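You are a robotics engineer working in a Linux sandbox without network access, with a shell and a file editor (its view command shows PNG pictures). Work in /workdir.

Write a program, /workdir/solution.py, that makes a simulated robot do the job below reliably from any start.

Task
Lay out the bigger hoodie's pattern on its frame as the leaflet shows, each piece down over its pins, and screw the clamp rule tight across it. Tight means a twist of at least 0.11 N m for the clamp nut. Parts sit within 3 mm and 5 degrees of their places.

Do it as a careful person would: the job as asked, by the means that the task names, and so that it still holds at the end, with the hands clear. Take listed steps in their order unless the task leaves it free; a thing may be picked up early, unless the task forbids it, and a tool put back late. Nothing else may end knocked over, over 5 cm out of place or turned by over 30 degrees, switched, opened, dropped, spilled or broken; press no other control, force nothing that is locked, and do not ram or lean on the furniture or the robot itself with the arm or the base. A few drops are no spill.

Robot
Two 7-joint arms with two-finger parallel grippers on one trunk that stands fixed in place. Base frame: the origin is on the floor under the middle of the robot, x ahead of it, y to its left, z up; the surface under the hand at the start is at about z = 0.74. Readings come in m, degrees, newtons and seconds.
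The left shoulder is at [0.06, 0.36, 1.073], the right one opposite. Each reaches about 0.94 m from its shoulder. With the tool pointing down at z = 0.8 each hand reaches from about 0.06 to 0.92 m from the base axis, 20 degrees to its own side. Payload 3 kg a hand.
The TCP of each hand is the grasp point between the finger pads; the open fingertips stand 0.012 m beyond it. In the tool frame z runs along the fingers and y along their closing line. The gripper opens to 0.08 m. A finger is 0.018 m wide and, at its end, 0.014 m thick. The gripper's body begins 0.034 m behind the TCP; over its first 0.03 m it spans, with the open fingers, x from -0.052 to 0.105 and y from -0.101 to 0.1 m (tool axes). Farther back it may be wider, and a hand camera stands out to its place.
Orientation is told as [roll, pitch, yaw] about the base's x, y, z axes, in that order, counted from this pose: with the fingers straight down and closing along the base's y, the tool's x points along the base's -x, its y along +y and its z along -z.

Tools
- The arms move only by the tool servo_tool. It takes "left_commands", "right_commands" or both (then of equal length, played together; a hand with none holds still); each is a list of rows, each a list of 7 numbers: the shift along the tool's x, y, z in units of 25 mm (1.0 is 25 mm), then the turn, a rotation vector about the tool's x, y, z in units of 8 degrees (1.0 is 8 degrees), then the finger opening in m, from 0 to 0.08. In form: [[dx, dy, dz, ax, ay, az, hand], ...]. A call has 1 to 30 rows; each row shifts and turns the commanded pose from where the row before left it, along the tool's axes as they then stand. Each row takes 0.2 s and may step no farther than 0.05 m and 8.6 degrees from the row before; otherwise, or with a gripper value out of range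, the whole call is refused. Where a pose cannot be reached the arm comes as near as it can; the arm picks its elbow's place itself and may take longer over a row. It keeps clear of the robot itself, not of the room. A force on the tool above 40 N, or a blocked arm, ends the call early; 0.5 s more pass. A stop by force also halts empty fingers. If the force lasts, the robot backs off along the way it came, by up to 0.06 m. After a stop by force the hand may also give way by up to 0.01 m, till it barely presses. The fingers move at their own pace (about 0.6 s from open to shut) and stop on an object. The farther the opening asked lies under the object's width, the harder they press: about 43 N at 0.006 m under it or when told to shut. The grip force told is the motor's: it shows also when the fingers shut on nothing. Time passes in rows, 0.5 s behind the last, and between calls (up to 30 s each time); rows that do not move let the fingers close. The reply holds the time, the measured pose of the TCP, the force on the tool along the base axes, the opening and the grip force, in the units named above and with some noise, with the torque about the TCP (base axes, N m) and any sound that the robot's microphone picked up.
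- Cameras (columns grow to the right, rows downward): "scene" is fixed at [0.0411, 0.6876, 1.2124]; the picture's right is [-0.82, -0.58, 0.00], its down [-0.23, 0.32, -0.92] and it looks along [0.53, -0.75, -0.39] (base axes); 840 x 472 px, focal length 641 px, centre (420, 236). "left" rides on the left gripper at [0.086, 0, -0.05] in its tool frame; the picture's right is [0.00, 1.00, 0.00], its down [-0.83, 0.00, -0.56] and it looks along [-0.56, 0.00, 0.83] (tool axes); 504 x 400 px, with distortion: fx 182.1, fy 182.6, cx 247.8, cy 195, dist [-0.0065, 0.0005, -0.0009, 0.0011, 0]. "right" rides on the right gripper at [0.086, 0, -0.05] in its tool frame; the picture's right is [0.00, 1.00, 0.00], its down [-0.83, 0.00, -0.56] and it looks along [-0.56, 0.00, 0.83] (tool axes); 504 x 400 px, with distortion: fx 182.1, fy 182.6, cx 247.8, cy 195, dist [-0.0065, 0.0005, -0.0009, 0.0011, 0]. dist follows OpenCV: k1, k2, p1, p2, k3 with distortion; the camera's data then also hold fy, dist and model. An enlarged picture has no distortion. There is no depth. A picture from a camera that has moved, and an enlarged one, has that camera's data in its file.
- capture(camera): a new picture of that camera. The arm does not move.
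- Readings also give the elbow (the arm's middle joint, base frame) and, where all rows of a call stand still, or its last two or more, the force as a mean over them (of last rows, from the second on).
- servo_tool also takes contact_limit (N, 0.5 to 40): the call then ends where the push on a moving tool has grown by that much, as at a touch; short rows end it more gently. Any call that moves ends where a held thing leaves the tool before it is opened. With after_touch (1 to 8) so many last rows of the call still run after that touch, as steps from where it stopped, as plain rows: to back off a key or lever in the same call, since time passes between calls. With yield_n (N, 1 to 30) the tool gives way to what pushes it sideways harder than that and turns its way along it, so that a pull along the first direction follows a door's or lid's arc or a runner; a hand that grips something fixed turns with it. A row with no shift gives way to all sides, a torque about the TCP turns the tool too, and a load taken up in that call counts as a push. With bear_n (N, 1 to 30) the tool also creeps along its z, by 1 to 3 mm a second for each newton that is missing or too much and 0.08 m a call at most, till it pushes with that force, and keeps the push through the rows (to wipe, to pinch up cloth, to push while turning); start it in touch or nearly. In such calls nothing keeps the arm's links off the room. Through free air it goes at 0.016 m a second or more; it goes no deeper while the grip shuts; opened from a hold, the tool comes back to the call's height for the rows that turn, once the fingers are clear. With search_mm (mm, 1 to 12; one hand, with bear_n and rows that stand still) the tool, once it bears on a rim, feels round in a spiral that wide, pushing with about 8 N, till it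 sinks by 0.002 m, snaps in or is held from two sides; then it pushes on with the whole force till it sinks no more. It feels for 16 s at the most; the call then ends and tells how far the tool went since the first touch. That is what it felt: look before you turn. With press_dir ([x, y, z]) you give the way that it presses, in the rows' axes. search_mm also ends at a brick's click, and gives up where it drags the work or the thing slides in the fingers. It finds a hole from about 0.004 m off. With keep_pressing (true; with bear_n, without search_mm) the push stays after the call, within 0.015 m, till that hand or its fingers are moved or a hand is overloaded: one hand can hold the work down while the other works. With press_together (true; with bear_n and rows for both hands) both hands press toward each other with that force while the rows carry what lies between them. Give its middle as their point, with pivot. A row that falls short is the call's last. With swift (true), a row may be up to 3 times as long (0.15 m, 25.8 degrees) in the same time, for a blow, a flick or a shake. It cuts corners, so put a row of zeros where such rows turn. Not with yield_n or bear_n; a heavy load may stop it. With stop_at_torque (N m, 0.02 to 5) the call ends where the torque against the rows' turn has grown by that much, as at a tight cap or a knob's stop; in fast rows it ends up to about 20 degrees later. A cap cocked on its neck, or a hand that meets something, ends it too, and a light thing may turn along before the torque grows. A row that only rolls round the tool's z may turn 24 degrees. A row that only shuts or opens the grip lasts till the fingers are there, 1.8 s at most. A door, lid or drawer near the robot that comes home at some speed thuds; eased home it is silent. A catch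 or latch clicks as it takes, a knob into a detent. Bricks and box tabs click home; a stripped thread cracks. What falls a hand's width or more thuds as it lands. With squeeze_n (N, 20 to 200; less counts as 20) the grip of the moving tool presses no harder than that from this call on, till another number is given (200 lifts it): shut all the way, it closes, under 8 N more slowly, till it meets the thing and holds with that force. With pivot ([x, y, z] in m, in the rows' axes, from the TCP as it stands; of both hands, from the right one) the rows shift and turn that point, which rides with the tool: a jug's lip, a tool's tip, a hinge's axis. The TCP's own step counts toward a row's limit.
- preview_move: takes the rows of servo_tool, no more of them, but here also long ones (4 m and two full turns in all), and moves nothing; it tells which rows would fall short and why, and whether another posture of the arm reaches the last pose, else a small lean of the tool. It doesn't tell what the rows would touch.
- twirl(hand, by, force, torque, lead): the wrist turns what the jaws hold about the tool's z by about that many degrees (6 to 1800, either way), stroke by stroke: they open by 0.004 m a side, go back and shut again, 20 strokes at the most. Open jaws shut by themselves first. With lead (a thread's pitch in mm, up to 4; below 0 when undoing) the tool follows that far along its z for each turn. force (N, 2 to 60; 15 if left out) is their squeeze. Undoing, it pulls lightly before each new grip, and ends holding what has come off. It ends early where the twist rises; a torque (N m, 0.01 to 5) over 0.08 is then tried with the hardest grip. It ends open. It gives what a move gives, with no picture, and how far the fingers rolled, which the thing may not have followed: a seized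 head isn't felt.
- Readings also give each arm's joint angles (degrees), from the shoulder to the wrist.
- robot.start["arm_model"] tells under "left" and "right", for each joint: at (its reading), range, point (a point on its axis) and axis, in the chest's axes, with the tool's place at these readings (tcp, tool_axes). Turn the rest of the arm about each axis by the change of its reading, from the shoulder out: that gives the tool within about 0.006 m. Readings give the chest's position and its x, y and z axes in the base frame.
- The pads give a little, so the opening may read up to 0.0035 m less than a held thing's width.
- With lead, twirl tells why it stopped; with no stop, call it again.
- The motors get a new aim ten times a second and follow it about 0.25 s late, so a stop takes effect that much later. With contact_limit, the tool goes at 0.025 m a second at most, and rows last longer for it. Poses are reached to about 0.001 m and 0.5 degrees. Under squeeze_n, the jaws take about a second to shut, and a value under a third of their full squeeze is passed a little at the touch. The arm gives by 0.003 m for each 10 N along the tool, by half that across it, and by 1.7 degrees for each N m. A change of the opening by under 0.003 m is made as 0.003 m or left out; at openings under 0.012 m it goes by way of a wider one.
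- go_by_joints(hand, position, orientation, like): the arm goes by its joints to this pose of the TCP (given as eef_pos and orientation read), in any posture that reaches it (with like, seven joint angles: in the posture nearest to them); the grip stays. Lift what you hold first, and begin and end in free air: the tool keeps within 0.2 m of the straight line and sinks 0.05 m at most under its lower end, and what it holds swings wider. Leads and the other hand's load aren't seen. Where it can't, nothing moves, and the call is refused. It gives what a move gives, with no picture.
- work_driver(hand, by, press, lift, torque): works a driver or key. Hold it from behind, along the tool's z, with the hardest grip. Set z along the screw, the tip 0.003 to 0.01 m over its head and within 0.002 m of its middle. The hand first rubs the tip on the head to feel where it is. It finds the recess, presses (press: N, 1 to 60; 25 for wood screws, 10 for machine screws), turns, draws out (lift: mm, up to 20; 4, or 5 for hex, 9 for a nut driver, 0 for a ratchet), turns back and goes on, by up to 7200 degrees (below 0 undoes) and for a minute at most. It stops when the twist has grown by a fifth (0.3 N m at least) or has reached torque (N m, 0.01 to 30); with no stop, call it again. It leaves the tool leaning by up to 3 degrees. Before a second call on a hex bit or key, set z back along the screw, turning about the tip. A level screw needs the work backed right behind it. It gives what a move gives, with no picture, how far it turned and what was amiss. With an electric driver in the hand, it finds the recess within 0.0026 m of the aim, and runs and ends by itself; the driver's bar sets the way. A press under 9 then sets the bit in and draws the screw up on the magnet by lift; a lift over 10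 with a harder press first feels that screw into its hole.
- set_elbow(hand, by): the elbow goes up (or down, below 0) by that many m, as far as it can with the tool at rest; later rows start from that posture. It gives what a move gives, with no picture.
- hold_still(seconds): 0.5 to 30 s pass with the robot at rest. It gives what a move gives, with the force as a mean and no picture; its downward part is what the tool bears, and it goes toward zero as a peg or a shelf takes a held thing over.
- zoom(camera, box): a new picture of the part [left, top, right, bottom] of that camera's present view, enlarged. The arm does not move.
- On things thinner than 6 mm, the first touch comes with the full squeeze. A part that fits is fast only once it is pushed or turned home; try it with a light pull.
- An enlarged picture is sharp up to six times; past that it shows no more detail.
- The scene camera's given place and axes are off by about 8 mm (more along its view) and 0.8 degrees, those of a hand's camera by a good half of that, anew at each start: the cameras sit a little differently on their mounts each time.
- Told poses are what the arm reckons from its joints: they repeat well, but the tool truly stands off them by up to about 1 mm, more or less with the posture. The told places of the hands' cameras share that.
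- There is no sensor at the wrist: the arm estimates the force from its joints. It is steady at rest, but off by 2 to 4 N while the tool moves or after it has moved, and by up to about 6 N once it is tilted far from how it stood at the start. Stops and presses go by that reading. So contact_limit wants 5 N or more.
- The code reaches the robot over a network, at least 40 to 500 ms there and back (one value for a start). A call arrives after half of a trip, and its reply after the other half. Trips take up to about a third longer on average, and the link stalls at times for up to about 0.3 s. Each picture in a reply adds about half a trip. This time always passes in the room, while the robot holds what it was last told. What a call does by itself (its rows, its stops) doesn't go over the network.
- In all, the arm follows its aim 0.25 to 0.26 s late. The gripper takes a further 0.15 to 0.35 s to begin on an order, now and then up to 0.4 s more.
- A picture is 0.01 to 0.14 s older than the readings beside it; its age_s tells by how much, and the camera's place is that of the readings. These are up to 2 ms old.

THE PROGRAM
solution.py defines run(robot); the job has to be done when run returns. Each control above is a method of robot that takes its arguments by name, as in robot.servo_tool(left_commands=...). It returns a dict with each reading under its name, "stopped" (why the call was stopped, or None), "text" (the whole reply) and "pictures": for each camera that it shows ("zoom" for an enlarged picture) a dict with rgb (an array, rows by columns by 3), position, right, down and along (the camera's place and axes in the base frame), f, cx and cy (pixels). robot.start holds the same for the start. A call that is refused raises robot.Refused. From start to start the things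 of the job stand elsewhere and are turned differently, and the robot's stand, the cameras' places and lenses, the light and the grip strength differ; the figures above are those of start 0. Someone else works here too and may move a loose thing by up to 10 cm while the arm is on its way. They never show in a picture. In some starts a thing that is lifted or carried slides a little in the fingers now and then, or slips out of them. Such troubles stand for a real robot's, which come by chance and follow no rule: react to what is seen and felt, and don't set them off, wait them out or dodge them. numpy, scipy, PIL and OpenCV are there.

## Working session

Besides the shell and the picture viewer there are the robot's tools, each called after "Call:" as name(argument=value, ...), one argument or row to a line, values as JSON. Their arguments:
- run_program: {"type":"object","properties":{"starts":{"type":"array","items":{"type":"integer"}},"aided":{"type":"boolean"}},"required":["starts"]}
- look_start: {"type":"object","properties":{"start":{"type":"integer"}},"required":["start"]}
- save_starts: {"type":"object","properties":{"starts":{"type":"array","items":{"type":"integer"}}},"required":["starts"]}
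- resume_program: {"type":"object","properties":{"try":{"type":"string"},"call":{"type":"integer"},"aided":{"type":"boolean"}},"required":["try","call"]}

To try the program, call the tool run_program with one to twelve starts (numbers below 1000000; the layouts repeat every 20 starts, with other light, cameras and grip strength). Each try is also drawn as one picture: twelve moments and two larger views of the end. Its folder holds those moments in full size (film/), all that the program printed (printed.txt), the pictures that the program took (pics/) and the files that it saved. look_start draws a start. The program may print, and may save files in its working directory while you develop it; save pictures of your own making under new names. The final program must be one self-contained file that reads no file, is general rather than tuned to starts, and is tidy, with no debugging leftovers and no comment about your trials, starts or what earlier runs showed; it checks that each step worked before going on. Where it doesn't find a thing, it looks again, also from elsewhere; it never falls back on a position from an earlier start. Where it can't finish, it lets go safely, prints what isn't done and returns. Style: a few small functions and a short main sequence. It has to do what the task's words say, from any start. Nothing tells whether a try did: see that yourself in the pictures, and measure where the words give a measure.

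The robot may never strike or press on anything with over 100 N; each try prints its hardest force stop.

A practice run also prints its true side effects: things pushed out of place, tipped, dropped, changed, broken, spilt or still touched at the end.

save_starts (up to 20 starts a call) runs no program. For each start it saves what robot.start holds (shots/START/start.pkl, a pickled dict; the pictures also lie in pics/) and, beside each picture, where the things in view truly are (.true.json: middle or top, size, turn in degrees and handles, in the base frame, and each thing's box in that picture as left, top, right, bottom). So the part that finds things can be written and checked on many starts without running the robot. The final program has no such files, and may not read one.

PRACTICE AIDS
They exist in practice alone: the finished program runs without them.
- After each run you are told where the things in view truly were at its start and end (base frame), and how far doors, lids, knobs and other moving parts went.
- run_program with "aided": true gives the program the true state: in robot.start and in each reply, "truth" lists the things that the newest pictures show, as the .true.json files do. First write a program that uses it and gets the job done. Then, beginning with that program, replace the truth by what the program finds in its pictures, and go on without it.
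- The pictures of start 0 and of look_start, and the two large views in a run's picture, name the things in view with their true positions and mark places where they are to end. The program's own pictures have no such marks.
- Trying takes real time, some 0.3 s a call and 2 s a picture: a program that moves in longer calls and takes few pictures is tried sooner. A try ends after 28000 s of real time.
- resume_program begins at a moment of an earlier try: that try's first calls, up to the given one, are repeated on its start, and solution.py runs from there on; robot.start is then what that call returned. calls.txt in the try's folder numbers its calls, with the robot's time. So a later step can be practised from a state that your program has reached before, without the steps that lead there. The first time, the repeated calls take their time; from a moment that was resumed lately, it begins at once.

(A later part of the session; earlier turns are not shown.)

```bash
cd /workdir; cat dev/p1_models.py; cat dev/p2_vision.py
```

```text
"""Lays the hoodie pattern out on its pin frame and screws the clamp rule down across it.

Everything is found by matching the edges of 3-D models to the pictures of the hand cameras.
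Poses are 4 x 4 matrices in m; the drawings below are in mm, in the frame's own axes: from the
middle of its top, x toward the leaflet, y to the left, z up.
"""
from dataclasses import dataclass
from functools import lru_cache

import cv2
import numpy as np
from scipy.spatial import ConvexHull
from scipy.spatial.transform import Rotation

MM = 1e-3
TABLE_Z = 0.74
MAT, BOARD, PLATE, KNOB, PIN, STUD, RULE, NUT = np.array([8.5, 14, 5, 21, 9, 24.5, 5.4, 11.7]) * MM
TIP = 11 * MM                                   # fingertips beyond the TCP
HOVER = 36 * MM                                 # how far the hand stands off before and after a grip
CARRY = 60 * MM                                 # least height of a travelling TCP above the frame

# name: outline, holes, knob; of mirrored pairs, the left one
PATTERN = {
    "hood gusset": ([(106, 10), (106, -10), (53, -10), (53, 10)], [(97, 0), (62, 0)], (79.5, 0)),
    "neck insert": ([(52, 23), (52, -23), (9, -10), (9, 10)], [(44, 12), (44, -12)], (26, 0)),
    "centre strip": ([(8, 10), (8, -10), (-86, -10), (-86, 10)], [(-34, 0), (-76, 0)], (-55, 0)),
    "front": ([(8, 60), (8, 11), (-86, 11), (-86, 60)], [(-26, 49), (-74, 22)], (-48, 35)),
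    "hood half": ([(106, 11), (103, 34), (90, 49), (70, 51), (53, 36), (53, 11)], [(91, 36), (62, 22)], (77, 27)),
    "yoke": ([(52, 24), (42, 60), (9, 60), (9, 11)], [(35, 51), (18, 25)], (33, 36)),
    "hem band": ([(-87, 82), (-87, -82), (-105, -82), (-105, 82)], [(-96, 62), (-96, -62)], (-96, 0)),
    "side panel": ([(8, 82), (8, 61), (-86, 61), (-86, 82)], [(-20, 71.5), (-72, 71.5)], (-46, 71.5)),
    "cuff": ([(-65, 123), (-65, 87), (-87, 87), (-87, 123)], [(-76, 117), (-76, 93)], (-76, 105)),
    "sleeve": ([(22, 126), (34, 83), (-14, 83), (-64, 91.5), (-64, 119)], [(20, 98), (-51, 105)], (-28, 104)),
}
STUDS = [(-1, 140), (-1, -140)]


class Stuck(Exception):
    """The job can't go on."""


# ---------------------------------------------------------------- poses and solids

def pose(position=(0, 0, 0), angles=(0, 0, 0)):
    T = np.eye(4)
    T[:3, :3], T[:3, 3] = Rotation.from_euler("xyz", angles, degrees=True).as_matrix(), position
    return T


DOWN = pose(angles=(0, 180, 0))                 # the tool's axes at orientation 0, 0, 0
inv = np.linalg.inv


def twist(x):
    T = np.eye(4)
    T[:3, :3], T[:3, 3] = Rotation.from_rotvec(x[3:]).as_matrix(), x[:3]
    return T


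def untwist(T):
    return np.r_[T[:3, 3], Rotation.from_matrix(T[:3, :3]).as_rotvec()]


def carry(T, points):
    return points @ T[:3, :3].T + T[:3, 3]


def raised(T, by):
    return pose((0, 0, by)) @ T


def tilt_of(T):
    return np.degrees(np.arccos(np.clip(T[2, 2], -1, 1)))


def yaw_of(T):
    return np.degrees(np.arctan2(T[1, 0], T[0, 0]))


def within(A, B, mm, degrees):
    miss = untwist(inv(A) @ B)
    return np.linalg.norm(miss[:3]) < mm * MM and np.linalg.norm(miss[3:]) < np.radians(degrees)


def layer(outline, z):
    return np.column_stack([np.array(outline) * MM, np.full(len(outline), z)])


def rectangle(x, y):
    return [(x, y), (x, -y), (-x, -y), (-x, y)]


def block(xs, ys, zs):
    return np.array([(x, y, z) for x in xs for y in ys for z in zs]) * MM


def lathe(middle, *profile, sides=24):
    """Points of a round solid, from its (radius in mm, height in m) pairs."""
    a = np.arange(sides) * 2 * np.pi / sides
    return np.vstack([layer(middle + r * np.column_stack([np.cos(a), np.sin(a)]), z) for r, z in profile])


class Solid:
    """A convex body: its corners, and its planes, all of which give a negative distance inside."""

    def __init__(self, points, planes=None):
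        self.points, self.middle = points, points.mean(0)
        self.planes = np.unique(ConvexHull(points).equations.round(7), axis=0) if planes is None else planes
        self.radius = np.linalg.norm(points - self.middle, axis=1).max()

    def distances(self, points):
        return points @ self.planes[:, :3].T + self.planes[:, 3]

    def gap(self, other):
        return max(self.distances(other.points).min(0).max(), other.distances(self.points).min(0).max())


def placed(T, solids):
    back = inv(T)
    return [Solid(carry(T, solid.points), solid.planes @ back) for solid in solids]


def prism(outline, bottom, top):
    return Solid(np.vstack([layer(outline, bottom), layer(outline, top)]))


def hidden(eye, points, solids):
    """Which points a solid hides from the eye."""
    out = np.zeros(len(points), bool)
    for solid in solids:
        a, b = solid.distances(eye) + 0.3 * MM, solid.distances(points) + 0.3 * MM
        with np.errstate(all="ignore"):
            t = a / (a - b)
        out |= np.where(a > b, t, 0).max(1, initial=0) < np.where(a < b, t, 1).min(1, initial=1)
    return out


def gaps(solids, obstacles):
    """The gaps between the solids and those obstacles that are near them."""
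    middles, radii = np.array([o.middle for o in obstacles]), np.array([o.radius for o in obstacles])
    return np.array([1.0] + [solid.gap(obstacles[i]) for solid in solids for i in np.flatnonzero(
        np.linalg.norm(middles - solid.middle, axis=1) < radii + solid.radius + 10 * MM)])


# ---------------------------------------------------------------- the kit

class Model:
    """A part of the kit, with its origin in its underside, below its handle."""

    def __init__(self, name, shapes, solids, face=0.0, symmetry=360, width=0.0, grip_height=0.0):
        self.name, self.solids = name, solids
        self.shapes = shapes                    # convex point sets whose outlines show as edges, the two faces first
        self.face = face                        # height of the upper face
        self.symmetry = symmetry                # degrees after which it looks the same
        self.width = width                      # between the fingers
        self.grip_height = grip_height          # of the fingertips
        self.points = np.vstack([solid.points for solid in solids])
        self.radius = np.linalg.norm(self.points[:, :2], axis=1).max()


def plate(name, outline, holes, bore, thick, handle, *rest):
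    faces = [layer(outline, z) for z in (thick, 0)]
    rims = [lathe(hole, (bore, z)) for z in (thick, 0) for hole in holes]
    return Model(name, faces + rims + [handle], [prism(outline, 0, thick), Solid(handle)], thick, *rest)


def piece(name, side):
    outline, holes, _ = ((np.array(v) - PATTERN[name][2]) * (1, side) for v in PATTERN[name])
    knob = lathe((0, 0), (6.5, PLATE), (6.5, KNOB - MM), (5.9, KNOB))
    symmetry = 180 if name in ("hood gusset", "hem band", "cuff") else 360
    return plate(name, outline, holes, 2.9, PLATE, knob, symmetry, 13 * MM, PIN + 2 * MM)


def frame_model():
    spots = {(x, y * side) for _, holes, _ in PATTERN.values() for x, y in holes for side in (1, -1)}
    pins = [lathe(spot, (2.47, 0), (2.47, PIN - 1.3 * MM), (1.45, PIN), sides=16) for spot in sorted(spots)]
    studs = [lathe(spot, (2.95, 0), (2.95, STUD - 1.6 * MM), (1.95, STUD), sides=16) for spot in STUDS]
    board = rectangle(113.7, 154.7)
    return Model("frame", [layer(board, 0)] + studs + pins, [prism(board, -BOARD, 0)]), [Solid(p) for p in studs + pins]


def rule_model():
    handle = np.vstack([layer(rectangle(6 - i, 22 - j), RULE + z * MM) for i, j, z in
                        [(1, 1, 0), (0, 1, 1), (1, 0, 1), (0, 1, 12.5), (1, 0, 12.5), (1, 1, 13.5)]])
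    return plate("clamp rule", rectangle(7, 150), [(0, 140), (0, -140)], 3.75, RULE, handle, 180, 44 * MM, RULE + 2.5 * MM)


def nut_model():
    rims = [lathe((0, 0), (r, z)) for r, inset in [(11.3, 0.25 * MM), (3.35, 0)] for z in (NUT - inset, inset)]
    body = lathe((0, 0), (11, 0), (11.75, 0.7 * MM), (11.75, NUT - 0.7 * MM), (11, NUT))
    return Model("clamp nut", rims + [np.vstack(rims[:2])], [Solid(body)], NUT, 30, 23.5 * MM, 3 * MM)


def leaflet_steps():
    """(model, seat on the frame) of every part, in the leaflet's order."""
    steps = []
    for name, (_, _, (x, y)) in PATTERN.items():
        for side in (1, -1) if y else (1,):
            alike = side < 0 and name in ("side panel", "cuff")
            steps.append((steps[-1][0] if alike else piece(name, side), pose((x * MM, y * side * MM, 0))))
    steps.append((CLAMP_RULE, pose((STUDS[0][0] * MM, 0, PLATE))))
    return steps + [(CLAMP_NUT, pose((x * MM, y * MM, PLATE + RULE))) for x, y in STUDS]


(FRAME, POSTS), CLAMP_RULE, CLAMP_NUT = frame_model(), rule_model(), nut_model()
STEPS = leaflet_steps()
LEAFLET = Solid(np.vstack([block((129, 330), (-216, 216), [-14]), block((289, 330), (-216, 216), [254])]))
CAMERA = Solid(block((68, 107), (-20, 20), (-46, -100)))


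@lru_cache
def hand_solids(opening):
    """The fingers and the gripper's body in the tool's axes."""
    inner = opening / MM / 2
    fingers = [block((-x, x), s * (inner + np.array(ys)), zs) for s in (1, -1)
               for x, ys, zs in [(9.3, (0, 14.7), (-7, 11.2)), (11, (5, 26.5), (-38, -22))]]
    necks = [np.vstack([block((-10, 10), s * (inner + np.array(ys)), [z]) for ys, z in [((7, 14.7), -6), ((12, 26.5), -24)]])
             for s in (1, -1)]
    body = np.vstack([block((-20, 20), (-102, 102), (-36, -110)), block((-31, 31), (-40, 40), (-36, -110))])
    return [Solid(points) for points in fingers + necks + [body, block((-53, -30), (-17, 17), (-46, -84))]]


# ---------------------------------------------------------------- seeing

class View:
    """An enlarged picture, with the pose of its camera and the solids that stand in its way."""

    def __init__(self, picture, correction, blockers):
        axes = np.column_stack([picture["right"], picture["down"], picture["along"]])
        self.T = twist(np.r_[picture["position"], Rotation.from_matrix(axes).as_rotvec()]) @ correction
        self.f, self.middle = picture["f"], np.array([picture["cx"], picture["cy"]]) - 0.5
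        self.rgb, self.blockers = picture["rgb"], blockers
        self.logs = cv2.GaussianBlur(np.log(self.rgb.astype(np.float32) + 25), (0, 0), 0.8)
        self.unexplained = np.pad(np.ones(np.array(self.rgb.shape[:2]) - 8, np.uint8), 4)

    def project(self, points):
        seen = (points - self.T[:3, 3]) @ self.T[:3, :3]
        return seen[..., :2] / np.maximum(seen[..., 2:], 0.01) * self.f + self.middle

    def covers(self, pixels):
        return ((pixels > 3) & (pixels < np.array(self.rgb.shape[1::-1]) - 4)).all(-1)

    def pixels_per_mm(self, point):
        return self.f * MM / np.linalg.norm(point - self.T[:3, 3])

    def explain(self, points, inside=False):
        """Keeps the outline of a known shape, or all of it, out of later searches."""
        hull = cv2.convexHull(self.project(points).round().astype(np.int32))
        cv2.polylines(self.unexplained, [hull], True, 0, int(3 * self.pixels_per_mm(points.mean(0))) + 4)
        if inside:
            cv2.fillConvexPoly(self.unexplained, hull, 0)

    def from_above(self, middle, cells, cell):
        """The colours and the unexplained share on a level grid round the middle."""
        steps = (np.arange(cells) + 0.5 - cells / 2) * cell
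        pixels = self.project(middle + np.dstack([*np.meshgrid(steps, steps), np.zeros((cells, cells))])).astype(np.float32)
        return (cv2.remap(self.logs, pixels, None, cv2.INTER_LINEAR, borderMode=cv2.BORDER_REPLICATE),
                cv2.remap(self.unexplained, pixels, None, cv2.INTER_NEAREST))


def outlines(model, T, eye, project, spacing):
    """Points along the model's visible outlines, with their normals in the projection and their shapes' numbers."""
    rows = []
    for number, points in enumerate(model.shapes):
        flat = project(carry(T, points))
        a = cv2.convexHull(flat.astype(np.float32), returnPoints=False)[:, 0]
        b = np.append(a[1:], a[0])
        side = flat[b] - flat[a]
        length = np.hypot(*side.T) + 1e-9
        ends = length.cumsum()
        along = (np.arange(count := min(max(int(ends[-1] / spacing), 6), 400)) + 0.5) * ends[-1] / count
        i = np.searchsorted(ends, along)
        share = ((ends[i] - along) / length[i])[:, None]
        rows.append(np.column_stack([points[a[i]] * share + points[b[i]] * (1 - share),
                                     side[i, ::-1] * (1, -1) / length[i, None], np.full(count, number)]))
    rows = np.vstack(rows)
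    rows = rows[~hidden((eye - T[:3, 3]) @ T[:3, :3], rows[:, :3], model.solids)]
    return rows[:, :3], rows[:, 3:5], rows[:, 5].astype(int)


def nearest_edges(view, pixels, normals, reach):
    """How far along each normal the likeliest edge lies, in pixels, and how clear it is (0 to 1)."""
    offsets = np.arange(-reach - 1.5, reach + 1.6, 0.5)
    spots = (pixels[:, None] + offsets[:, None] * normals[:, None]).astype(np.float32)
    profile = cv2.remap(view.logs, spots, None, cv2.INTER_LINEAR, borderMode=cv2.BORDER_REPLICATE)
    slope = np.linalg.norm(profile[:, 4:] - profile[:, :-4], axis=2) / 2
    offsets, before, here, after = offsets[3:-3], slope[:, :-2], slope[:, 1:-1], slope[:, 2:]
    merit = np.where((here >= before) & (here > after), np.minimum(here, 0.1 + here / 5), 0) * np.exp(-(offsets / reach) ** 2)
    best = np.arange(len(pixels)), merit.argmax(1)
    finer = (before[best] - after[best]) / (before[best] - 2 * here[best] + after[best] - 1e-9) / 4
    clarity = np.clip((here[best] - 0.02) / 0.03, 0, 1) * (merit[best] > 0)
    return offsets[best[1]] + np.clip(finer, -0.5, 0.5), clarity


def matches(model, T, view, reach):
    """Per visible outline point: the way to its edge, the edge's clarity, the shape's number and the
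    slopes of the point's pixel by the pose of the model and by that of the camera."""
    points, normals, numbers = outlines(model, T, view.T[:3, 3], view.project, 4)
    pixels = view.project(carry(T, points))
    keep = view.covers(pixels)
    keep[keep] = ~hidden(view.T[:3, 3], carry(T, points[keep]), view.blockers)
    # An edge of the far face would be mistaken for the near face's, where the side between them looks narrow.
    relative, twins = inv(view.T) @ T, points * (1, 1, -1) + (0, 0, model.face)
    far = (numbers < 2) & ((twins - points)[:, 2] * (inv(relative)[2, 3] - model.face / 2) > 0) & (model.face > 0)
    keep &= ~far | (np.abs(((view.project(carry(T, twins)) - pixels) * normals).sum(1)) > 2 * reach + 1)
    if not keep.any():
        return np.zeros((0, 15))
    points, normals = points[keep], normals[keep]
    seen = carry(relative, points)
    depth = np.maximum(seen[:, 2:], 0.01)
    push = np.column_stack([normals, -(normals * seen[:, :2] / depth).sum(1)]) * view.f / depth
    own = push @ relative[:3, :3]
    return np.column_stack([*nearest_edges(view, pixels[keep], normals, reach), numbers[keep],
                            own, np.cross(points, own), -push, -np.cross(seen, push)])


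def fit(model, guess, views, doubt, within=2.5, camera_doubt=(1e-4, 1e-4)):
    """Draws the model onto the edges within some mm of it; gives its pose and the share of its outline that was found.

    doubt is that about the guess, in mm and degrees. With camera_doubt, the camera's seat on the hand is
    fitted too, and the views are corrected.
    """
    prior = np.repeat(np.r_[doubt, camera_doubt] * np.tile([MM, np.radians(1)], 2), 3) ** -2.0
    scale = views[0].pixels_per_mm(guess[:3, 3])
    T, seat = guess, np.eye(4)
    for reach in np.geomspace(max(within * scale, 5), last := max(0.45 * scale, 2), 7).tolist() + [last]:
        rows = np.vstack([matches(model, T, view, reach) for view in views])
        if len(rows) < 15:
            return guess, 0.0
        miss, clarity, numbers, slopes = rows[:, 0], rows[:, 1], rows[:, 2].astype(int), rows[:, 3:]
        offset, step = np.r_[untwist(inv(guess) @ T), untwist(seat)], np.zeros(12)
        for _ in range(4):
            weights = clarity / (1 + ((miss - slopes @ step) / (0.25 * reach)) ** 2) / (0.25 * reach + 1) ** 2
            step = np.linalg.solve(slopes.T * weights @ slopes + np.diag(prior), slopes.T @ (weights * miss) - prior * offset)
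        T, seat = T @ twist(step[:6]), seat @ twist(step[6:])
        for view in views:
            view.T = view.T @ twist(step[6:])
    found = clarity * (np.abs(miss - slopes @ step) < last / 2)
    weights = np.maximum(np.bincount(numbers), 8)[numbers] ** -0.5
    return T, float(found @ weights / weights.sum())


def edge_maps(view, middle, cells, cell):
    """For eight directions, how clear an unexplained edge passes each cell of a level grid round the middle."""
    colours, unexplained = view.from_above(middle, 2 * cells, cell / 2)
    gx, gy = (cv2.Sobel(colours, cv2.CV_32F, *order) / 8 for order in ((1, 0), (0, 1)))
    xx, yy, xy = (gx * gx).sum(2), (gy * gy).sum(2), (gx * gy).sum(2)
    strength = np.clip((np.sqrt(xx + yy) - 0.025) / 0.06, 0, 1) * unexplained
    angle = np.arctan2(2 * xy, xx - yy) / 2
    maps = [cv2.dilate(strength * np.square(np.cos(angle - k * np.pi / 8)) ** 4, np.ones((2, 2))) for k in range(8)]
    return [cv2.resize(m, (cells, cells), interpolation=cv2.INTER_AREA) for m in maps]


def clutter(view, middle, half, least, cell=2 * MM):
    """The places in a level square where unexplained edges run crosswise, strongest first."""
    span, margin = 2 * round(half / cell) + 1, 12
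    dense = np.array([cv2.GaussianBlur(m, (0, 0), 10 * MM / cell) for m in edge_maps(view, middle, span + 2 * margin, cell)])
    crosswise = np.sqrt(dense[:4] * dense[4:]).mean(0)
    peaks = (crosswise * (crosswise == cv2.dilate(crosswise, np.ones((13, 13)))))[margin:-margin, margin:-margin]
    return [middle + np.array([x - span // 2, y - span // 2, 0]) * cell
            for y, x in sorted(zip(*np.nonzero(peaks > least)), key=lambda spot: -peaks[spot])]


def search(model, view, middle, half, turns, cell=2 * MM):
    """Slides the model, in each of the turns, over a level square; gives the best (score, pose) of each, best first."""
    eye, span, margin = view.T[:3, 3], 2 * round(half / cell) + 1, round(model.radius * 1.3 / cell) + 16
    maps = [m - 0.6 * cv2.blur(m, (7, 7)) for m in edge_maps(view, middle + (0, 0, model.face), span + 2 * margin, cell)]
    level = middle[2] + model.face

    def on_grid(points):
        return (eye + (points - eye) * ((level - eye[2]) / (points[:, 2:] - eye[2])) - middle)[:, :2] / cell

    found = []
    for turn in turns:
        T = raised(turn, -carry(turn, model.points)[:, 2].min() * (model is not FRAME))
        T[:3, 3] += middle
        points, normals, _ = outlines(model, T, eye, on_grid, 2 + model.radius / cell / 12)
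        spots = np.clip(on_grid(carry(T, points)).round().astype(int) + margin, 0, 2 * margin)
        directions = (np.arctan2(normals[:, 1], normals[:, 0]) * 8 / np.pi).round().astype(int) % 8
        total = np.zeros((span, span), np.float32)
        for (x, y), k in zip(spots.tolist(), directions.tolist()):
            total += maps[k][y:y + span, x:x + span]
        _, best, _, spot = cv2.minMaxLoc(total)
        T[:2, 3] += (np.array(spot) - span // 2) * cell
        found.append((best / len(spots), T))
    return sorted(found, key=lambda item: -item[0])


@lru_cache
def turns_of(model, askew=False):
    """The ways in which a part may lie: flat or, if askew, propped up or tipped over."""
    ups = [np.array([0, 0, 1.0])]
    if askew:
        propped = [pose(angles=(tilt, 0, way))[:3, 2] for tilt in (20, 40, 60) for way in range(0, model.symmetry, 45)]
        for up in propped + list(-Solid(model.points).planes[:, :3]):
            if np.max(np.array(ups) @ up) < np.cos(np.radians(14)):
                ups.append(up)
    full = 360 if askew else model.symmetry
    count = int(np.ceil(np.radians(full) * model.radius / (3.2 * MM)))
    rests = [twist(np.r_[0, 0, 0, Rotation.align_vectors([[0, 0, 1]], [up])[0].as_rotvec()]) for up in ups]
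    return [pose(angles=(0, 0, yaw)) @ rest for yaw in np.arange(count) * full / count for rest in rests]


def patch(views, middle, colour, cell=2 * MM, cells=700):
    """The outline, in mm, of the largest level patch of a colour."""
    seen = np.zeros((cells, cells), np.uint8)
    for view in views:
        colours, unexplained = view.from_above(middle, cells, cell)
        seen |= colour(*np.moveaxis(colours, 2, 0)) & unexplained
    contours, _ = cv2.findContours(cv2.morphologyEx(seen, cv2.MORPH_OPEN, np.ones((3, 3))), cv2.RETR_EXTERNAL, cv2.CHAIN_APPROX_SIMPLE)
    large = [contour[:, 0] for contour in contours if cv2.contourArea(contour) * cell ** 2 > 0.003]
    return ((cv2.convexHull(np.vstack(large))[:, 0] + 0.5 - cells / 2) * cell + middle[:2]) / MM if large else None
```

```bash
cd /workdir; cat dev/p3_arm.py dev/p4_bench.py dev/p5_job.py
```

```text
# ---------------------------------------------------------------- moving

class Arm:
    """One arm with its gripper and its camera."""

    def __init__(self, robot, side):
        self.robot, self.side, self.sign = robot, side, 1 if side == "left" else -1
        self.note(robot.start)
        self.aim, self.opening, self.correction = self.T, 0.08, np.eye(4)
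        self.shoulder = np.array([0.06, 0.36 * self.sign])
        self.rest = pose((0.42, 0.42 * self.sign, 1.05)) @ DOWN
        picture = robot.start["pictures"][side]
        self.lens = picture["f"], np.array([picture["cx"], picture["cy"]]), np.array(picture["rgb"].shape[1::-1])
        self.mount = inv(self.T) @ View(picture, np.eye(4), []).T

    def note(self, reply):
        self.T = pose(reply[f"{self.side}_eef_pos"], reply[f"{self.side}_orientation"]) @ DOWN
        self.width, self.reply = reply[f"{self.side}_gripper_width"], reply

    def angles(self, T):
        """Roll, pitch and yaw of a tool pose, the yaw counted so that the wrist never passes its stop."""
        roll, pitch, yaw = Rotation.from_matrix((T @ DOWN)[:3, :3]).as_euler("xyz", degrees=True)
        middle = -65 * self.sign
        return np.array([roll, pitch, (yaw - middle + 180) % 360 + middle - 180])

    def strain(self, T):
        """How awkward a tool pose is for this arm."""
        x, y = (T @ pose((0, 0, -0.2)))[:2, 3] - self.shoulder
        yaw = self.angles(T)[2]
        wrist = (yaw - np.degrees(np.arctan2(y, x))) * self.sign
        return ((wrist + 45) / 160) ** 12 + (np.hypot(x, y) / 0.85) ** 8 + (yaw / 500) ** 2 + (tilt_of(T @ DOWN) / 70) ** 2

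    def rows(self, goals, step, turn=7.5):
        rows, last = [], self.aim
        for goal in goals:
            a, b = (np.r_[T[:3, 3], self.angles(T)] for T in (last, goal))
            count = int(np.ceil(max(np.linalg.norm((b - a)[:3]) / step, np.linalg.norm((b - a)[3:]) / turn) - 1e-6))
            for x in np.linspace(a, b, count + 1)[1:]:
                T = pose(x[:3], x[3:]) @ DOWN
                rows.append([*(untwist(inv(last) @ T) / np.repeat([0.025, np.radians(8)], 3)).tolist(), self.opening])
                last = T
        return rows + [[0] * 6 + [self.opening]]

    def reaches(self, goals):
        return "fall short" not in self.robot.preview_move(**{f"{self.side}_commands": self.rows(goals, 0.2, 40)})["text"]

    def play(self, rows, **options):
        self.note(self.robot.servo_tool(**{f"{self.side}_commands": rows}, **options))
        return not self.reply["stopped"]

    def move(self, *goals, step=0.04, **options):
        """Goes straight through the goals; tells whether it arrived."""
        rows = self.rows(goals, step)
        arrived = all(self.play(rows[first:first + 30], **options) for first in range(0, len(rows), 30))
        arrived = arrived and within(self.T, goals[-1], 3, 2)
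        self.aim = goals[-1] if arrived else self.T
        if not arrived: log('move failed', self.side, self.reply['stopped'], untwist(inv(goals[-1]) @ self.T) * UNITS, self.reply[self.side + '_joint angles'])
        return arrived

    def settle(self, goal):
        """Goes to a pose nearby and takes out the error that friction leaves."""
        for _ in range(4):
            if within(self.T, goal, 0.25, 0.15) or not self.move(self.aim @ inv(self.T) @ goal, step=0.01):
                break

    def set_opening(self, opening):
        self.opening = opening
        self.play(self.rows([], 1) * 4)

    def solids(self):
        return placed(self.T, hand_solids(round(self.width, 3)))

    def look(self, middle, radius, blockers=()):
        """An enlarged picture of a level disc."""
        f, centre, size = self.lens
        seen = carry(inv(self.T @ self.mount), middle + lathe((0, 0), (radius / MM, -8 * MM), (radius / MM, 16 * MM)))
        pixels = np.clip(seen[:, :2] / np.maximum(seen[:, 2:], 0.01) * f + centre, 0, size)
        extent = size * np.clip((np.ptp(pixels, axis=0) / size).max(), 1 / 6, 1)
        corner = np.clip((pixels.min(0) + pixels.max(0) - extent) / 2, 0, size - extent)
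        picture = self.robot.zoom(camera=self.side, box=[int(v) for v in (*corner, *(corner + extent))])["pictures"]["zoom"]
        return View(picture, self.correction, self.solids() + list(blockers))


# ---------------------------------------------------------------- knowing where things are

@dataclass(eq=False)
class Part:
    model: Model
    T: np.ndarray                               # in the base frame; once laid, in the frame's axes

    def solids(self):
        return placed(self.T, self.model.solids)


class Bench:
    """The two arms and what they have seen of the kit."""

    def __init__(self, robot):
        self.robot, self.arms = robot, [Arm(robot, side) for side in ("left", "right")]
        self.frame = None                       # the frame's pose as last seen
        self.site = None                        # level axes where the frame first stood
        self.mat = self.leaflet = None
        self.ground, self.cloth, self.loose, self.laid = [], [], [], []

    def parts(self, but=None):
        laid = [Part(part.model, self.frame @ part.T) for part in self.laid]
        return [Part(FRAME, self.frame)] + laid + [part for part in self.loose if part is not but]

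    def solids(self, but=None):
        return [solid for part in self.parts(but) for solid in part.solids()] + [self.leaflet]

    def obstacles(self, but=None):
        return self.solids(but) + placed(self.frame, POSTS) + self.ground

    def make_room(self, arm):
        """Sends the other arm to its rest."""
        for other in self.arms:
            if other is not arm and not within(other.aim, other.rest, 20, 10):
                other.move(*self.route(other.aim, other.rest))

    def route(self, start, goal):
        """Up, back from the leaflet, across, and down again."""
        if self.site is None:
            return [goal]
        above = [raised(T, max(self.site[2, 3] + CARRY - T[2, 3], 0)) for T in (start, goal)]
        lane = [pose(-self.site[:3, 0] * max((inv(self.site) @ T)[0, 3], 0)) @ T for T in above]
        return [goal] if within(start, goal, 15, 25) else [above[0], *lane, above[1], goal]

    def travel(self, arm, goal):
        self.make_room(arm)
        return arm.move(*self.route(arm.aim, goal))

    def overlook(self, spot, shift=(0, 0), yaw=0):
        """Takes the nearer hand to where its camera looks down on a spot; gives that arm."""
        u, v, _ = carry(inv(self.site), spot)
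        arm = self.arms[int(v < 0)]
        station = (np.clip(round(u / 0.15) * 0.15 + 0.03, -0.12, 0.06) + shift[0], (0.3 if abs(v) > 0.13 else 0.1) * arm.sign + shift[1], 0.23)
        goal = self.site @ pose(station, (0, 0, yaw * arm.sign)) @ DOWN
        if not within(arm.aim, goal, 5, 5):
            self.travel(arm, goal)
        return arm

    def find_frame(self, arm):
        """Looks for the frame from high up."""
        for x, y in [(0.42, 0.1), (0.32, 0), (0.5, 0.2), (0.5, -0.1)]:
            self.travel(arm, pose((x, y * arm.sign, 1.05)) @ DOWN)
            middle = np.array([x + 0.15, 0, TABLE_Z + MAT + BOARD])
            view = arm.look(middle, 0.33)
            _, guess = search(FRAME, view, middle, 0.24, [pose(angles=(0, 0, yaw)) for yaw in range(-44, 45, 2)], 3 * MM)[0]
            self.frame, quality = fit(FRAME, guess, [view], (10, 2), 8)
            log('frame', quality, self.frame[:3, 3] / MM)
            if quality > 0.55:
                return
        raise Stuck("the frame is not to be seen")

    def calibrate(self, arm):
        """Finds how the camera sits on its hand, from five pictures of the bare frame."""
        views = []
        for position, angles in [((-0.02, 0, 0.13), (0, 0, 0)), ((0, 0, 0.13), (0, 0, -80)), ((0, 0, 0.13), (0, 0, 50)),
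                                 ((-0.06, 0, 0.11), (0, -25, 0)), ((-0.03, 0.08, 0.12), (-30, 0, 0))]:
            mirror = np.array([1, arm.sign, 1])
            self.travel(arm, self.site @ pose(position * mirror, angles * mirror * arm.sign) @ DOWN)
            views.append(arm.look(self.frame[:3, 3], 0.15))
        told = views[0].T
        _, guess = search(FRAME, views[0], self.frame[:3, 3], 0.02, [pose(angles=(0, 0, yaw_of(self.frame)))])[0]
        frame, _ = fit(FRAME, guess, views[:1], (15, 3), 8)
        frame, _ = fit(FRAME, frame, views, (15, 3), 10, (5, 1))
        self.frame, quality = fit(FRAME, frame, views, (15, 3), 3, (5, 1))
        log('calibrated', quality, self.frame[:3, 3] / MM, untwist(inv(told) @ views[0].T) * UNITS)
        if quality > 0.6:
            arm.correction = arm.correction @ inv(told) @ views[0].T
        return quality > 0.6

    def set_site(self):
        self.site = pose(self.frame[:3, 3], (0, 0, yaw_of(self.frame)))
        self.leaflet, = placed(self.site, [LEAFLET])

    def map_ground(self):
        """Outlines the green mat, whose edge is a step, and the red cloth that lies beside it."""
        top, views = carry(self.site, np.array([0, 0, -BOARD])), []
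        for u, v in [(0.15, -0.35), (-0.15, -0.35), (-0.15, 0.35), (0.15, 0.35)]:
            spot = carry(self.site, np.array([u, v, -BOARD]))
            views.append(self.overlook(spot).look(spot, 0.4, [self.leaflet]))
            for solid in views[-1].blockers:
                views[-1].explain(solid.points, inside=True)
        table = top[2] - MAT
        mat = patch(views, top, lambda r, g, b: (g - r > 0.2) & (g > b))
        cloth = patch(views, top - (0, 0, MAT), lambda r, g, b: (r - g > 0.4) & (r + b - 2 * g > 0.35))
        self.ground = [prism(rectangle(2000, 2000), table - 0.1, table)]
        if mat is not None:
            self.ground.append(prism(cv2.boxPoints(cv2.minAreaRect(mat.astype(np.float32))), table - 0.1, top[2]))
        if cloth is not None:
            self.cloth = [Solid(np.vstack([layer(cloth, table), layer((cloth + cloth.mean(0)) / 2, table + 0.06)]))]

    def survey(self):
        for arm in self.arms:
            self.make_room(arm)
            for _ in range(3):
                self.find_frame(arm)
                self.set_site()
                if self.calibrate(arm):
                    break
            else:
                raise Stuck(f"the {arm.side} camera could not be calibrated")
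        self.set_site()
        self.map_ground()
        self.find([model for model, _ in STEPS])

    def look_for_new(self, arm, spot, radius):
        """A picture in which all that is known is left out of searches."""
        view = arm.look(spot, radius, [self.leaflet])
        for solid in view.blockers + self.cloth:
            view.explain(solid.points, inside=True)
        for part in self.parts():
            explain_part(view, part)
        return view

    def identify(self, arm, view, place, models, askew):
        """Which of the models lies at a place, and how; None if none does."""
        hits = [(score, model, T) for model in models for score, T in
                search(model, view, place, min(model.radius * 0.9 + 0.01, 0.09), turns_of(model, askew))[:6 if askew else 1]]
        fits = [(*fit(model, T, [view], (8, 15), 4), model) for score, model, T in sorted(hits, key=lambda hit: -hit[0])[:6] if score > 0.33]
        T, quality, model = max(fits, key=lambda item: item[1], default=(None, 0, None))
        if quality < 0.5:
            log('  junk', carry(inv(self.site), place) / MM, quality)
            return None
        T, sure = fit(model, T, [arm.look(T[:3, 3], model.radius + 0.02, [self.leaflet])], (8, 15))
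        if model is CLAMP_NUT and T[2, 2] < 0:
            T = T @ pose((0, 0, NUT), (180, 0, 0))
        part = Part(model, T)
        gap = gaps(part.solids(), self.solids() + self.ground).min()
        log('  seen', model.name, quality, sure, (inv(self.site) @ T)[:3, 3] / MM, tilt_of(T), gap / MM)
        return part if sure > 0.72 and gap > -7 * MM else None

    def find(self, wanted, near=None):
        """Looks over the bench, tile by tile and from several sides, until the wanted parts are known."""
        tiles = [carry(self.site, np.array([u, v * side, -BOARD - MAT / 2])) for side in (1, -1) for u in (-0.15, 0, 0.15)[::-side]
                 for v in (0.06, 0.2, 0.34, 0.48)]
        if near is not None:
            tiles = [np.r_[near[:2], tiles[0][2]]] + sorted(tiles, key=lambda tile: np.linalg.norm(tile - near))
        for least, shift, yaw in [(0.14, (0, 0), 0), (0.13, (-0.04, 0.03), 0), (0.09, (0, -0.04), -35), (0.06, (-0.05, 0), 35)]:
            for tile in tiles:
                arm = self.overlook(tile, shift, yaw)
                view = self.look_for_new(arm, tile, 0.125)
                tried = []
                while places := [p for p in clutter(view, tile, 0.085, least) if all(np.linalg.norm(p - q) > 0.02 for q in tried)]:
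                    tried.append(places[0])
                    part = self.identify(arm, view, places[0], set(wanted), False)
                    if not part and (any(shift) or len(wanted) == 1):
                        part = self.identify(arm, self.look_for_new(arm, places[0], 0.09), places[0], set(wanted), True)
                    if part:
                        self.loose.append(part)
                        explain_part(view, part)
                        wanted.remove(part.model)
                        if not wanted:
                            return
        raise Stuck("not to be seen: " + ", ".join(model.name for model in wanted))

    def track(self, arm, part):
        """Looks at a part that should be about where it was; tells whether it is."""
        view = arm.look(part.T[:3, 3], part.model.radius + 0.025, self.solids(but=part))
        bottom = np.r_[part.T[:2, 3], carry(part.T, part.model.points)[:, 2].min()]
        turn = pose(-part.T[:3, 3]) @ part.T
        _, guess = search(part.model, view, bottom, 0.012, [pose(angles=(0, 0, yaw)) @ turn for yaw in range(-6, 7, 2)])[0]
        T, quality = max((fit(part.model, start, [view], (4, 6)) for start in (part.T, guess)), key=lambda item: item[1])
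        log('  track', quality, untwist(inv(part.T) @ T) * UNITS)
        part.T = T if quality > 0.65 else part.T
        return quality > 0.65

    def track_frame(self, arm, held=()):
        """Measures the frame anew, as it lies loose on the mat; tells whether it is about where it was."""
        laid = [solid for part in self.laid for solid in placed(self.frame @ part.T, part.model.solids)]
        view = arm.look(self.frame[:3, 3], 0.16, laid + list(held))
        T, quality = fit(FRAME, self.frame, [view], (3, 1), 3)
        log('  frame', quality, untwist(inv(self.frame) @ T) * UNITS)
        self.frame = T if quality > 0.5 else self.frame
        return quality > 0.5


def explain_part(view, part):
    for shape in part.model.shapes:
        view.explain(carry(part.T, shape))


# ---------------------------------------------------------------- handling the parts

def grips(model, leans=(0,), backs=(0,)):
    """Tool poses, in the part's axes, with the fingers on its handle."""
    heights = {lean: model.grip_height + TIP * np.cos(np.radians(lean)) + 9.3 * MM * abs(np.sin(np.radians(lean))) for lean in leans}
    return [pose((0, 0, heights[lean]), (0, lean, yaw)) @ pose((0, 0, back)) @ DOWN
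            for lean in leans for back in backs for yaw in range(0, 360, 180 if model is CLAMP_RULE else 10)]


def backed(T, by):
    return T @ pose((0, 0, -by))


def crowding(bench, T, opening, obstacles):
    """What it costs to bring the hand to a pose, by how near it comes to things; infinite where it would touch."""
    hand = placed(T, hand_solids(opening) + [CAMERA])
    near = gaps(hand, obstacles)
    soft = np.clip(1 - gaps(hand, bench.cloth) / 0.01, 0, None).sum() if bench.cloth else 0
    return np.inf if near.min() < MM else ((MM / near) ** 2).sum() + soft / 4


def seatings(bench, model, seat):
    return [seat @ pose(angles=(0, 0, yaw)) for yaw in range(0, 360, model.symmetry)]


def first_reachable(bench, plans):
    """Of (cost, arm, tool poses, ...) the cheapest that the arm can follow, without its cost."""
    for _, arm, poses, *rest in sorted((plan for plan in plans if plan[0] < 10), key=lambda plan: plan[0])[:25]:
        bench.make_room(arm)
        if arm.reaches([goal for T in poses for goal in (backed(T, HOVER), T, backed(T, HOVER))]):
            log('  plan', _, arm.side, [arm.angles(T) for T in poses])
            return arm, poses, *rest
    return None


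def plan_grip(bench, part, seat):
    """The arm and the grip with which a part can be taken and laid; failing that, with which it can be taken at all."""
    model, others = part.model, bench.obstacles(but=part)
    around = others + part.solids()[:-1]
    plans = []
    for grip in grips(model) if tilt_of(part.T) < 50 else ():
        if (cost := crowding(bench, part.T @ grip, model.width + 9 * MM, around)) < 10:
            for goal in (bench.frame @ T @ grip for T in seatings(bench, model, seat)):
                total = cost + crowding(bench, goal, model.width + 6 * MM, others)
                plans += [(total + arm.strain(part.T @ grip) + arm.strain(goal), arm, [part.T @ grip, goal], grip) for arm in bench.arms]
    return first_reachable(bench, plans)


def pick(bench, part, arm, grip):
    """Takes a part by its handle and lifts it; gives its pose in the tool's axes, or None."""
    model, expected = part.model, part.T
    arm.opening = model.width + 9 * MM
    if not bench.travel(arm, backed(part.T @ grip, HOVER)):
        return None
    if not bench.track(arm, part):
        bench.loose.remove(part)
        bench.find([model], part.T[:3, 3])
        return None
    if not within(part.T, expected, 8, 8):
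        return None
    if model is CLAMP_NUT:
        part.T = part.T @ pose(angles=(0, 0, yaw_of(inv(part.T) @ expected)))
    expected = part.T
    arm.move(backed(part.T @ grip, HOVER / 2))
    if not (arm.move(part.T @ grip, step=3 * MM, contact_limit=10) and bench.track(arm, part) and within(part.T, expected, 2.5, 8)):
        arm.move(backed(arm.aim, HOVER))
        return None
    arm.settle(part.T @ grip)
    held = inv(arm.T) @ part.T
    arm.set_opening(0)
    log('  width', arm.width / MM, arm.reply[arm.side + '_grip_force'])
    if abs(arm.width - model.width + MM) < 3.5 * MM and arm.move(raised(arm.aim, HOVER), step=0.01):
        held = in_hand(bench, arm, part, held)
        if held is not None:
            return held
    let_go(arm, model)
    return None


def in_hand(bench, arm, part, held):
    """Measures how the part sits in the fingers; None if it is not there."""
    guess = arm.T @ held
    part.T, quality = fit(part.model, guess, [arm.look(guess[:3, 3], part.model.radius + 0.01)], (2, 5))
    log('  held', quality, untwist(inv(guess) @ part.T) * UNITS, (inv(arm.T) @ part.T)[:3, 3] / MM)
    return inv(arm.T) @ part.T if quality > 0.55 else None


def let_go(arm, model):
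    arm.set_opening(model.width + 6 * MM)
    arm.move(backed(arm.aim, HOVER), step=0.015)


def align(bench, arm, part, held, target):
    """Brings the held part to a pose in the frame's axes, watching both; gives how it then sits in the fingers, or None."""
    for _ in range(3):
        arm.settle(bench.frame @ target @ inv(held))
        held = in_hand(bench, arm, part, held)
        if held is None or not bench.track_frame(arm, part.solids()):
            return None
        miss = carry(inv(bench.frame) @ part.T, part.model.points) - carry(target, part.model.points)
        log('  miss', np.abs(miss).max(0) / MM)
        if np.abs(miss[:, :2]).max() < (0.7 if target[2, 3] < 0.03 else 2.5) * MM:
            break
    return held


def put(bench, arm, part, held, seat):
    """Carries the part to its seat and lowers it over its pins or studs; tells whether it went down."""
    model, obstacles = part.model, bench.obstacles(but=part)
    goals = [(bench.frame @ T @ inv(held), T) for T in seatings(bench, model, seat)]
    plan = first_reachable(bench, [(crowding(bench, goal, model.width + 6 * MM, obstacles) + arm.strain(goal), arm, [goal], T) for goal, T in goals])
    if plan is None:
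        return False
    _, (goal,), seat = plan
    height = (STUD if seat[2, 3] else PIN) - seat[2, 3] + 3 * MM
    if not bench.travel(arm, raised(goal, HOVER)):
        return False
    held = align(bench, arm, part, held, raised(seat, HOVER))
    for _ in range(3):
        held = held if held is None else align(bench, arm, part, held, raised(seat, height))
        if held is None:
            return False
        above = arm.aim
        arm.move(raised(above, -height), step=1.5 * MM, contact_limit=9)
        part.T = arm.T @ held
        left = untwist(inv(bench.frame @ seat) @ part.T)
        log('  down', left * UNITS, arm.reply[arm.side + '_ft_force'])
        if left[2] < 2 * MM or model is CLAMP_NUT:
            return True
        arm.move(above, step=5 * MM)
    return False


def lay(bench, model, seat):
    """Lays one part on its seat and checks that it lies there."""
    for _ in range(8):
        part = min((part for part in bench.loose if part.model is model), key=lambda part: np.linalg.norm((inv(bench.frame @ seat) @ part.T)[:3, 3]))
        log(model.name, arm_time(bench))
        plan = plan_grip(bench, part, seat)
        if plan is None:
            break
        arm, _, grip = plan
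        held = pick(bench, part, arm, grip)
        if held is None:
            continue
        if not put(bench, arm, part, held, seat):
            raise Stuck('put')
        if model is CLAMP_NUT:
            raise Stuck('nut')
        let_go(arm, model)
        if bench.track(arm, part) and bench.track_frame(arm, part.solids()):
            on_frame = inv(bench.frame) @ part.T
            log('  lies', [untwist(inv(T) @ on_frame) * UNITS for T in seatings(bench, model, seat) if within(on_frame, T, 20, 20)])
            for T in seatings(bench, model, seat):
                if within(on_frame, T, 1.8, 2.5):
                    bench.loose.remove(part)
                    bench.laid.append(Part(model, T))
                    return
    raise Stuck(f"the {model.name} is not laid")


def run(robot):
    bench = Bench(robot)
    try:
        bench.survey()
        for model, seat in STEPS:
            lay(bench, model, seat)
    except Stuck as trouble:
        print("Not done:", trouble)
```

```bash
cd /workdir; cat dev/p9_log.py dev/off.py dev/t7.py dev/x_probe.py dev/build.sh; ls runs; ls runs/*12*/ ; ls runs/*12*/pics | head -40
```

```text
import pickle
UNITS = np.repeat([1000, 180 / np.pi], 3)
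KINDS = [FRAME] + list(dict.fromkeys(m for m, _ in STEPS))
RECORD, COUNT = [], [0]
def arm_time(bench): return max(a.reply['time_s'] for a in bench.arms)
def log(*items):
    def show(v):
        if isinstance(v, (float, np.floating)): return f'{v:.2f}'
        if isinstance(v, np.ndarray): return '[' + ' '.join(f'{x:.1f}' for x in v.ravel()) + ']'
        if isinstance(v, list): return '(' + ' '.join(show(x) for x in v) + ')'
        return str(v)[:70]
    with open('log.txt', 'a') as f: f.write(f'{COUNT[0] - 1} ' + ' '.join(show(v) for v in items) + '\n')
_look, _fit, _run = Arm.look, fit, run
def look_(self, *a, **k):
    v = _look(self, *a, **k); v.number = COUNT[0]; COUNT[0] += 1
    v.extra = dict(tool=self.T, width=self.width, side=self.side, joints=self.reply[self.side + '_joint angles'], time=self.reply['time_s'])
    return v
Arm.look = look_
def fit(model, guess, views, *a, **k):
    T, q = _fit(model, guess, views, *a, **k)
    for v in views:
        RECORD.append(dict(n=v.number, camT=v.T, f=v.f, middle=v.middle, blockers=[b.points.astype(np.float32) for b in v.blockers], kind=KINDS.index(model), guess=guess, T=T, q=q, args=a, **v.extra))
    return T, q
def run(robot):
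    try: _run(robot)
    finally: pickle.dump(RECORD, open('fits.pkl', 'wb'))
import sys,pickle,time,json,glob
import numpy as np
np.set_printoptions(precision=2,suppress=True,linewidth=170)
exec(open('/workdir/dev/p1_models.py').read()+open('/workdir/dev/p2_vision.py').read())
def mk(d,corr=np.eye(4)):
    T=d['camT']
    v=View(dict(position=T[:3,3],right=T[:3,0],down=T[:3,1],along=T[:3,2],f=d['f'],cx=d['middle'][0]+.5,cy=d['middle'][1]+.5,rgb=d['rgb']),corr,placed(d['T'],hand_solids(d.get('width',0.08)))); v.d=d
    return v
def draw(view,items,scale=1):
    im=cv2.resize(view.rgb[...,::-1],None,fx=scale,fy=scale,interpolation=cv2.INTER_CUBIC)
    for m,T in items:
        P,n,k=outlines(m,T,view.T[:3,3],view.project,5); P=carry(T,P); P=P[~hidden(view.T[:3,3],P,view.blockers)]
        for u in view.project(P):
            if np.abs(u).max()<3000: cv2.circle(im,tuple(int(v) for v in np.round(((u+.5)*scale-.5)*16)),10,(0,0,255),-1,cv2.LINE_AA,4)
    return im
def sheet(ims,cols,path,size=(504,396)):
    ims=[cv2.resize(i,size,interpolation=cv2.INTER_AREA) for i in ims]; ims+=[ims[0]*0]*(-len(ims)%cols)
    cv2.imwrite(path,np.vstack([np.hstack(ims[i:i+cols]) for i in range(0,len(ims),cols)]))
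def ang(T): return Rotation.from_matrix(T[:3,:3]).as_euler('xyz',degrees=True)
def truth(s):
    T={}
    for c in ['scene','left','right']:
        for t in json.load(open(f'/workdir/shots/{s%20}/pics/000_{c}.true.json'))['things']: T[(t['name'],tuple(t['centre']))]=t
    return list(T.values())
KINDS=[FRAME]+list(dict.fromkeys(m for m,_ in STEPS))
def load(run):
    run=sorted(glob.glob(f'/workdir/runs/{run}*'))[0]
    R=pickle.load(open(run+'/fits.pkl','rb')); P=sorted([p for p in glob.glob(run+'/pics/*_zoom.png') if '/000_' not in p],key=lambda p:int(p.split('/')[-1].split('_')[0]))
    for r in R: r['path']=P[r['n']]
    return R
def vw(r):
    T=r['camT']
    return View(dict(position=T[:3,3],right=T[:3,0],down=T[:3,1],along=T[:3,2],f=r['f'],cx=r['middle'][0]+.5,cy=r['middle'][1]+.5,rgb=cv2.imread(r['path'])[...,::-1]),np.eye(4),[Solid(p.astype(float)) for p in r['blockers']])
def show(run,ns,cols=2,scale=1.6):
    R=load(run); ims=[]
    for n in ns:
        rs=[r for r in R if r['n']==n]
        ims.append(draw(vw(rs[-1]),[(KINDS[rs[-1]['kind']],rs[-1]['T'])],scale))
    sheet(ims,cols,'/workdir/tmp/a.png',ims[0].shape[1::-1])
from scipy.optimize import least_squares
def geofit(make,geo,pairs,reaches=(8,6,4,3,2.5,2.5),prior=0.3,free=(1,1,1,1,1,1)):
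    """pairs: lists of (view, T) per object instance. make(geo)->Model"""
    geo=np.array(geo,float); g0=geo.copy(); per=np.zeros((len(pairs),6)); free=np.array(free)
    for reach in reaches:
        m=make(geo); rows=[]
        for i,vs in enumerate(pairs):
            for v,T0 in vs:
                T=T0@twist(per[i]); eye=v.T[:3,3]
                P,n,k=outlines(m,T,eye,v.project,3); px=v.project(carry(T,P)); keep=v.covers(px)&~hidden(eye,carry(T,P),v.blockers)
                tw=P*(1,1,-1)+(0,0,m.face); keep&=(k!=1)|(np.abs(((v.project(carry(T,tw))-px)*n).sum(1))>2*reach+1)
                if keep.sum()<10: continue
                P,n,k,px=P[keep],n[keep],k[keep],px[keep]; d,c=nearest_edges(v,px,n,reach)
                # barycentric carry: nearest two shape vertices
                J=[]
                idx=[]
                for p,kk in zip(P,k):
                    S=m.shapes[kk]; h=cv2.convexHull(v.project(carry(T,S)).astype(np.float32),returnPoints=False)[:,0]; a,b=S[h],S[np.roll(h,-1)]
                    t=np.clip(((p-a)*(b-a)).sum(1)/(((b-a)**2).sum(1)+1e-15),0,1); j=np.linalg.norm(a+(b-a)*t[:,None]-p,axis=1).argmin(); off=sum(len(s) for s in m.shapes[:kk]); idx.append((off+h[j],off+np.roll(h,-1)[j],t[j]))
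                idx=np.array(idx); rows.append((i,v,T0,idx[:,0].astype(int),idx[:,1].astype(int),idx[:,2:],n,px+d[:,None]*n,c))
        M=6*len(pairs)
        def res(z):
            S=np.vstack(make(z[M:]).shapes); Z=z[:M].reshape(-1,6)
            return np.concatenate([((v.project(carry(T0@twist(Z[i]*MM),S[a]*(1-t)+S[b]*t))-q)*n).sum(1)*c for i,v,T0,a,b,t,n,q,c in rows]+[(z[M:]-g0)*prior,(Z*(1-free)*100+Z*0.01).ravel()])
        r=least_squares(res,np.r_[per.ravel()/MM,geo],loss='cauchy',f_scale=max(.5,reach/4),max_nfev=8,diff_step=None)
        per=r.x[:M].reshape(-1,6)*MM; geo=r.x[M:]
    return geo,per,np.median(abs(r.fun))
exec(open('/workdir/dev/off.py').read())
R=load('012'); pairs=[]
for n in range(1,26,2):
    r=[r for r in R if r['n']==n][0]; F=[r for r in R if r['n']==n-1][0]['T']; pairs.append((vw(r),F@STEPS[0][1]))
def make(g):
    t,L,W,hr,hd,kr,kt,kc,kx=g
    faces=[layer(rectangle(L,W),z) for z in (t*MM,0)]; rims=[lathe((s*hd,0),(hr,t*MM)) for s in (1,-1)]
    knob=lathe((kx,0),(kr,t*MM),(kr,(kt-kc)*MM),(kr-kc*.6,kt*MM))
    return Model('g',faces+[knob]+rims[:0],[prism(rectangle(L,W),0,t*MM),Solid(knob)],t*MM)
for free in [(1,1,0,0,0,1),(1,1,1,1,1,1)]:
    geo,per,med=geofit(make,[5,26.5,10,2.9,17.5,6.5,21,1,0],[pairs],free=free); print(geo,per/MM,med)
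m=make(geo)
sheet([draw(v,[(m,T@twist(per[0]))],1.3) for v,T in [pairs[i] for i in (0,3,4,6,7,9)]],3,'tmp/a.png',(655,515))

def mkarm(robot, side, corr, opening):
    arm = Arm.__new__(Arm); arm.robot, arm.side, arm.sign = robot, side, 1 if side == 'left' else -1
    arm.note(robot.start); arm.aim, arm.opening, arm.correction = arm.T, opening, corr
    p = robot.capture(camera=side)['pictures'][side]
    arm.lens = p["f"], np.array([p["cx"], p["cy"]]), np.array(p["rgb"].shape[1::-1])
    arm.mount = inv(arm.T) @ View(p, np.eye(4), []).T
    return arm
def run(robot):
    try:
        arm = mkarm(robot, 'left', twist(np.array([1.42e-3,-1.7475e-3,3.487e-3,5.195e-3,-5.9e-4,-4.81e-3])), 0)
        g = STEPS[0][0]; F = pose((0.6229, -0.0407, 0.766))
        arm.set_opening(0.08); arm.move(raised(arm.aim, 0.04))
        for p, a in [((80,0,24),0),((80,0,60),0),((100,0,75),0),((40,0,40),0),((0,0,35),0),((70,0,45),(0,0,-60)),((60,-60,45),(0,0,-90)),((60,20,40),(0,0,-90)),((60,0,45),(0,0,60)),((50,40,45),(0,0,80)),((0,0,70),(0,0,-140)),((10,0,80),(0,0,-170)),((-20,0,60),(0,-20,0))]:
            T = F @ pose(np.array(p) * MM, a or (0,0,0)) @ DOWN
            arm.move(raised(arm.aim, max(0, F[2,3] + 0.05 - arm.aim[2,3])), raised(T, max(0, F[2,3] + 0.05 - T[2,3])), T)
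            P = F @ STEPS[0][1]
            v = arm.look(F[:3, 3], 0.16, placed(P, g.solids)); F2, q = fit(FRAME, F, [v], (3, 1), 4)
            v = arm.look(P[:3, 3], 0.04); P, q2 = fit(g, F2 @ STEPS[0][1], [v], (2, 5))
            log(p, a, 'frame', q, F2[:3, 3] / MM, 'rel', q2, untwist(inv(F2) @ P) * UNITS, arm.reply['left_joint angles'])
    finally: pickle.dump(RECORD, open('fits.pkl', 'wb'))
cd /workdir; cat dev/p1_models.py dev/p2_vision.py dev/p3_arm.py dev/p4_bench.py dev/p5_job.py dev/p9_log.py $@ > solution.py; python3 -m pyflakes solution.py 2>/dev/null || python3 -c "import solution"
002_start1
003_start0
004_start0
005_start0
006_start0
007_start12
007_start5
008_start12
008_start13
008_start15
008_start18
008_start19
008_start9
009_start0
010_start0
011_start0
012_start0
runs/007_start12/:
calls.txt
film
film.png
out.pkl
pics
printed.txt
solution.py

runs/008_start12/:
calls.txt
film
film.png
out.pkl
pics
printed.txt
solution.py

runs/012_start0/:
calls.txt
film
film.png
fits.pkl
log.txt
pics
printed.txt
solution.py
runs/007_start12/pics:
000_left.json
000_left.png
000_right.json
000_right.png
000_scene.json
000_scene.png
005_zoom.json
005_zoom.png
007_zoom.json
007_zoom.png
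010_zoom.json
010_zoom.png
012_zoom.json
012_zoom.png
015_zoom.json
015_zoom.png
017_zoom.json
017_zoom.png
019_zoom.json
019_zoom.png
022_zoom.json
022_zoom.png
023_zoom.json
023_zoom.png
024_zoom.json
024_zoom.png
025_zoom.json
025_zoom.png
027_zoom.json
027_zoom.png
028_zoom.json
028_zoom.png
029_zoom.json
029_zoom.png
031_zoom.json
031_zoom.png
032_zoom.json
032_zoom.png
033_zoom.json
```

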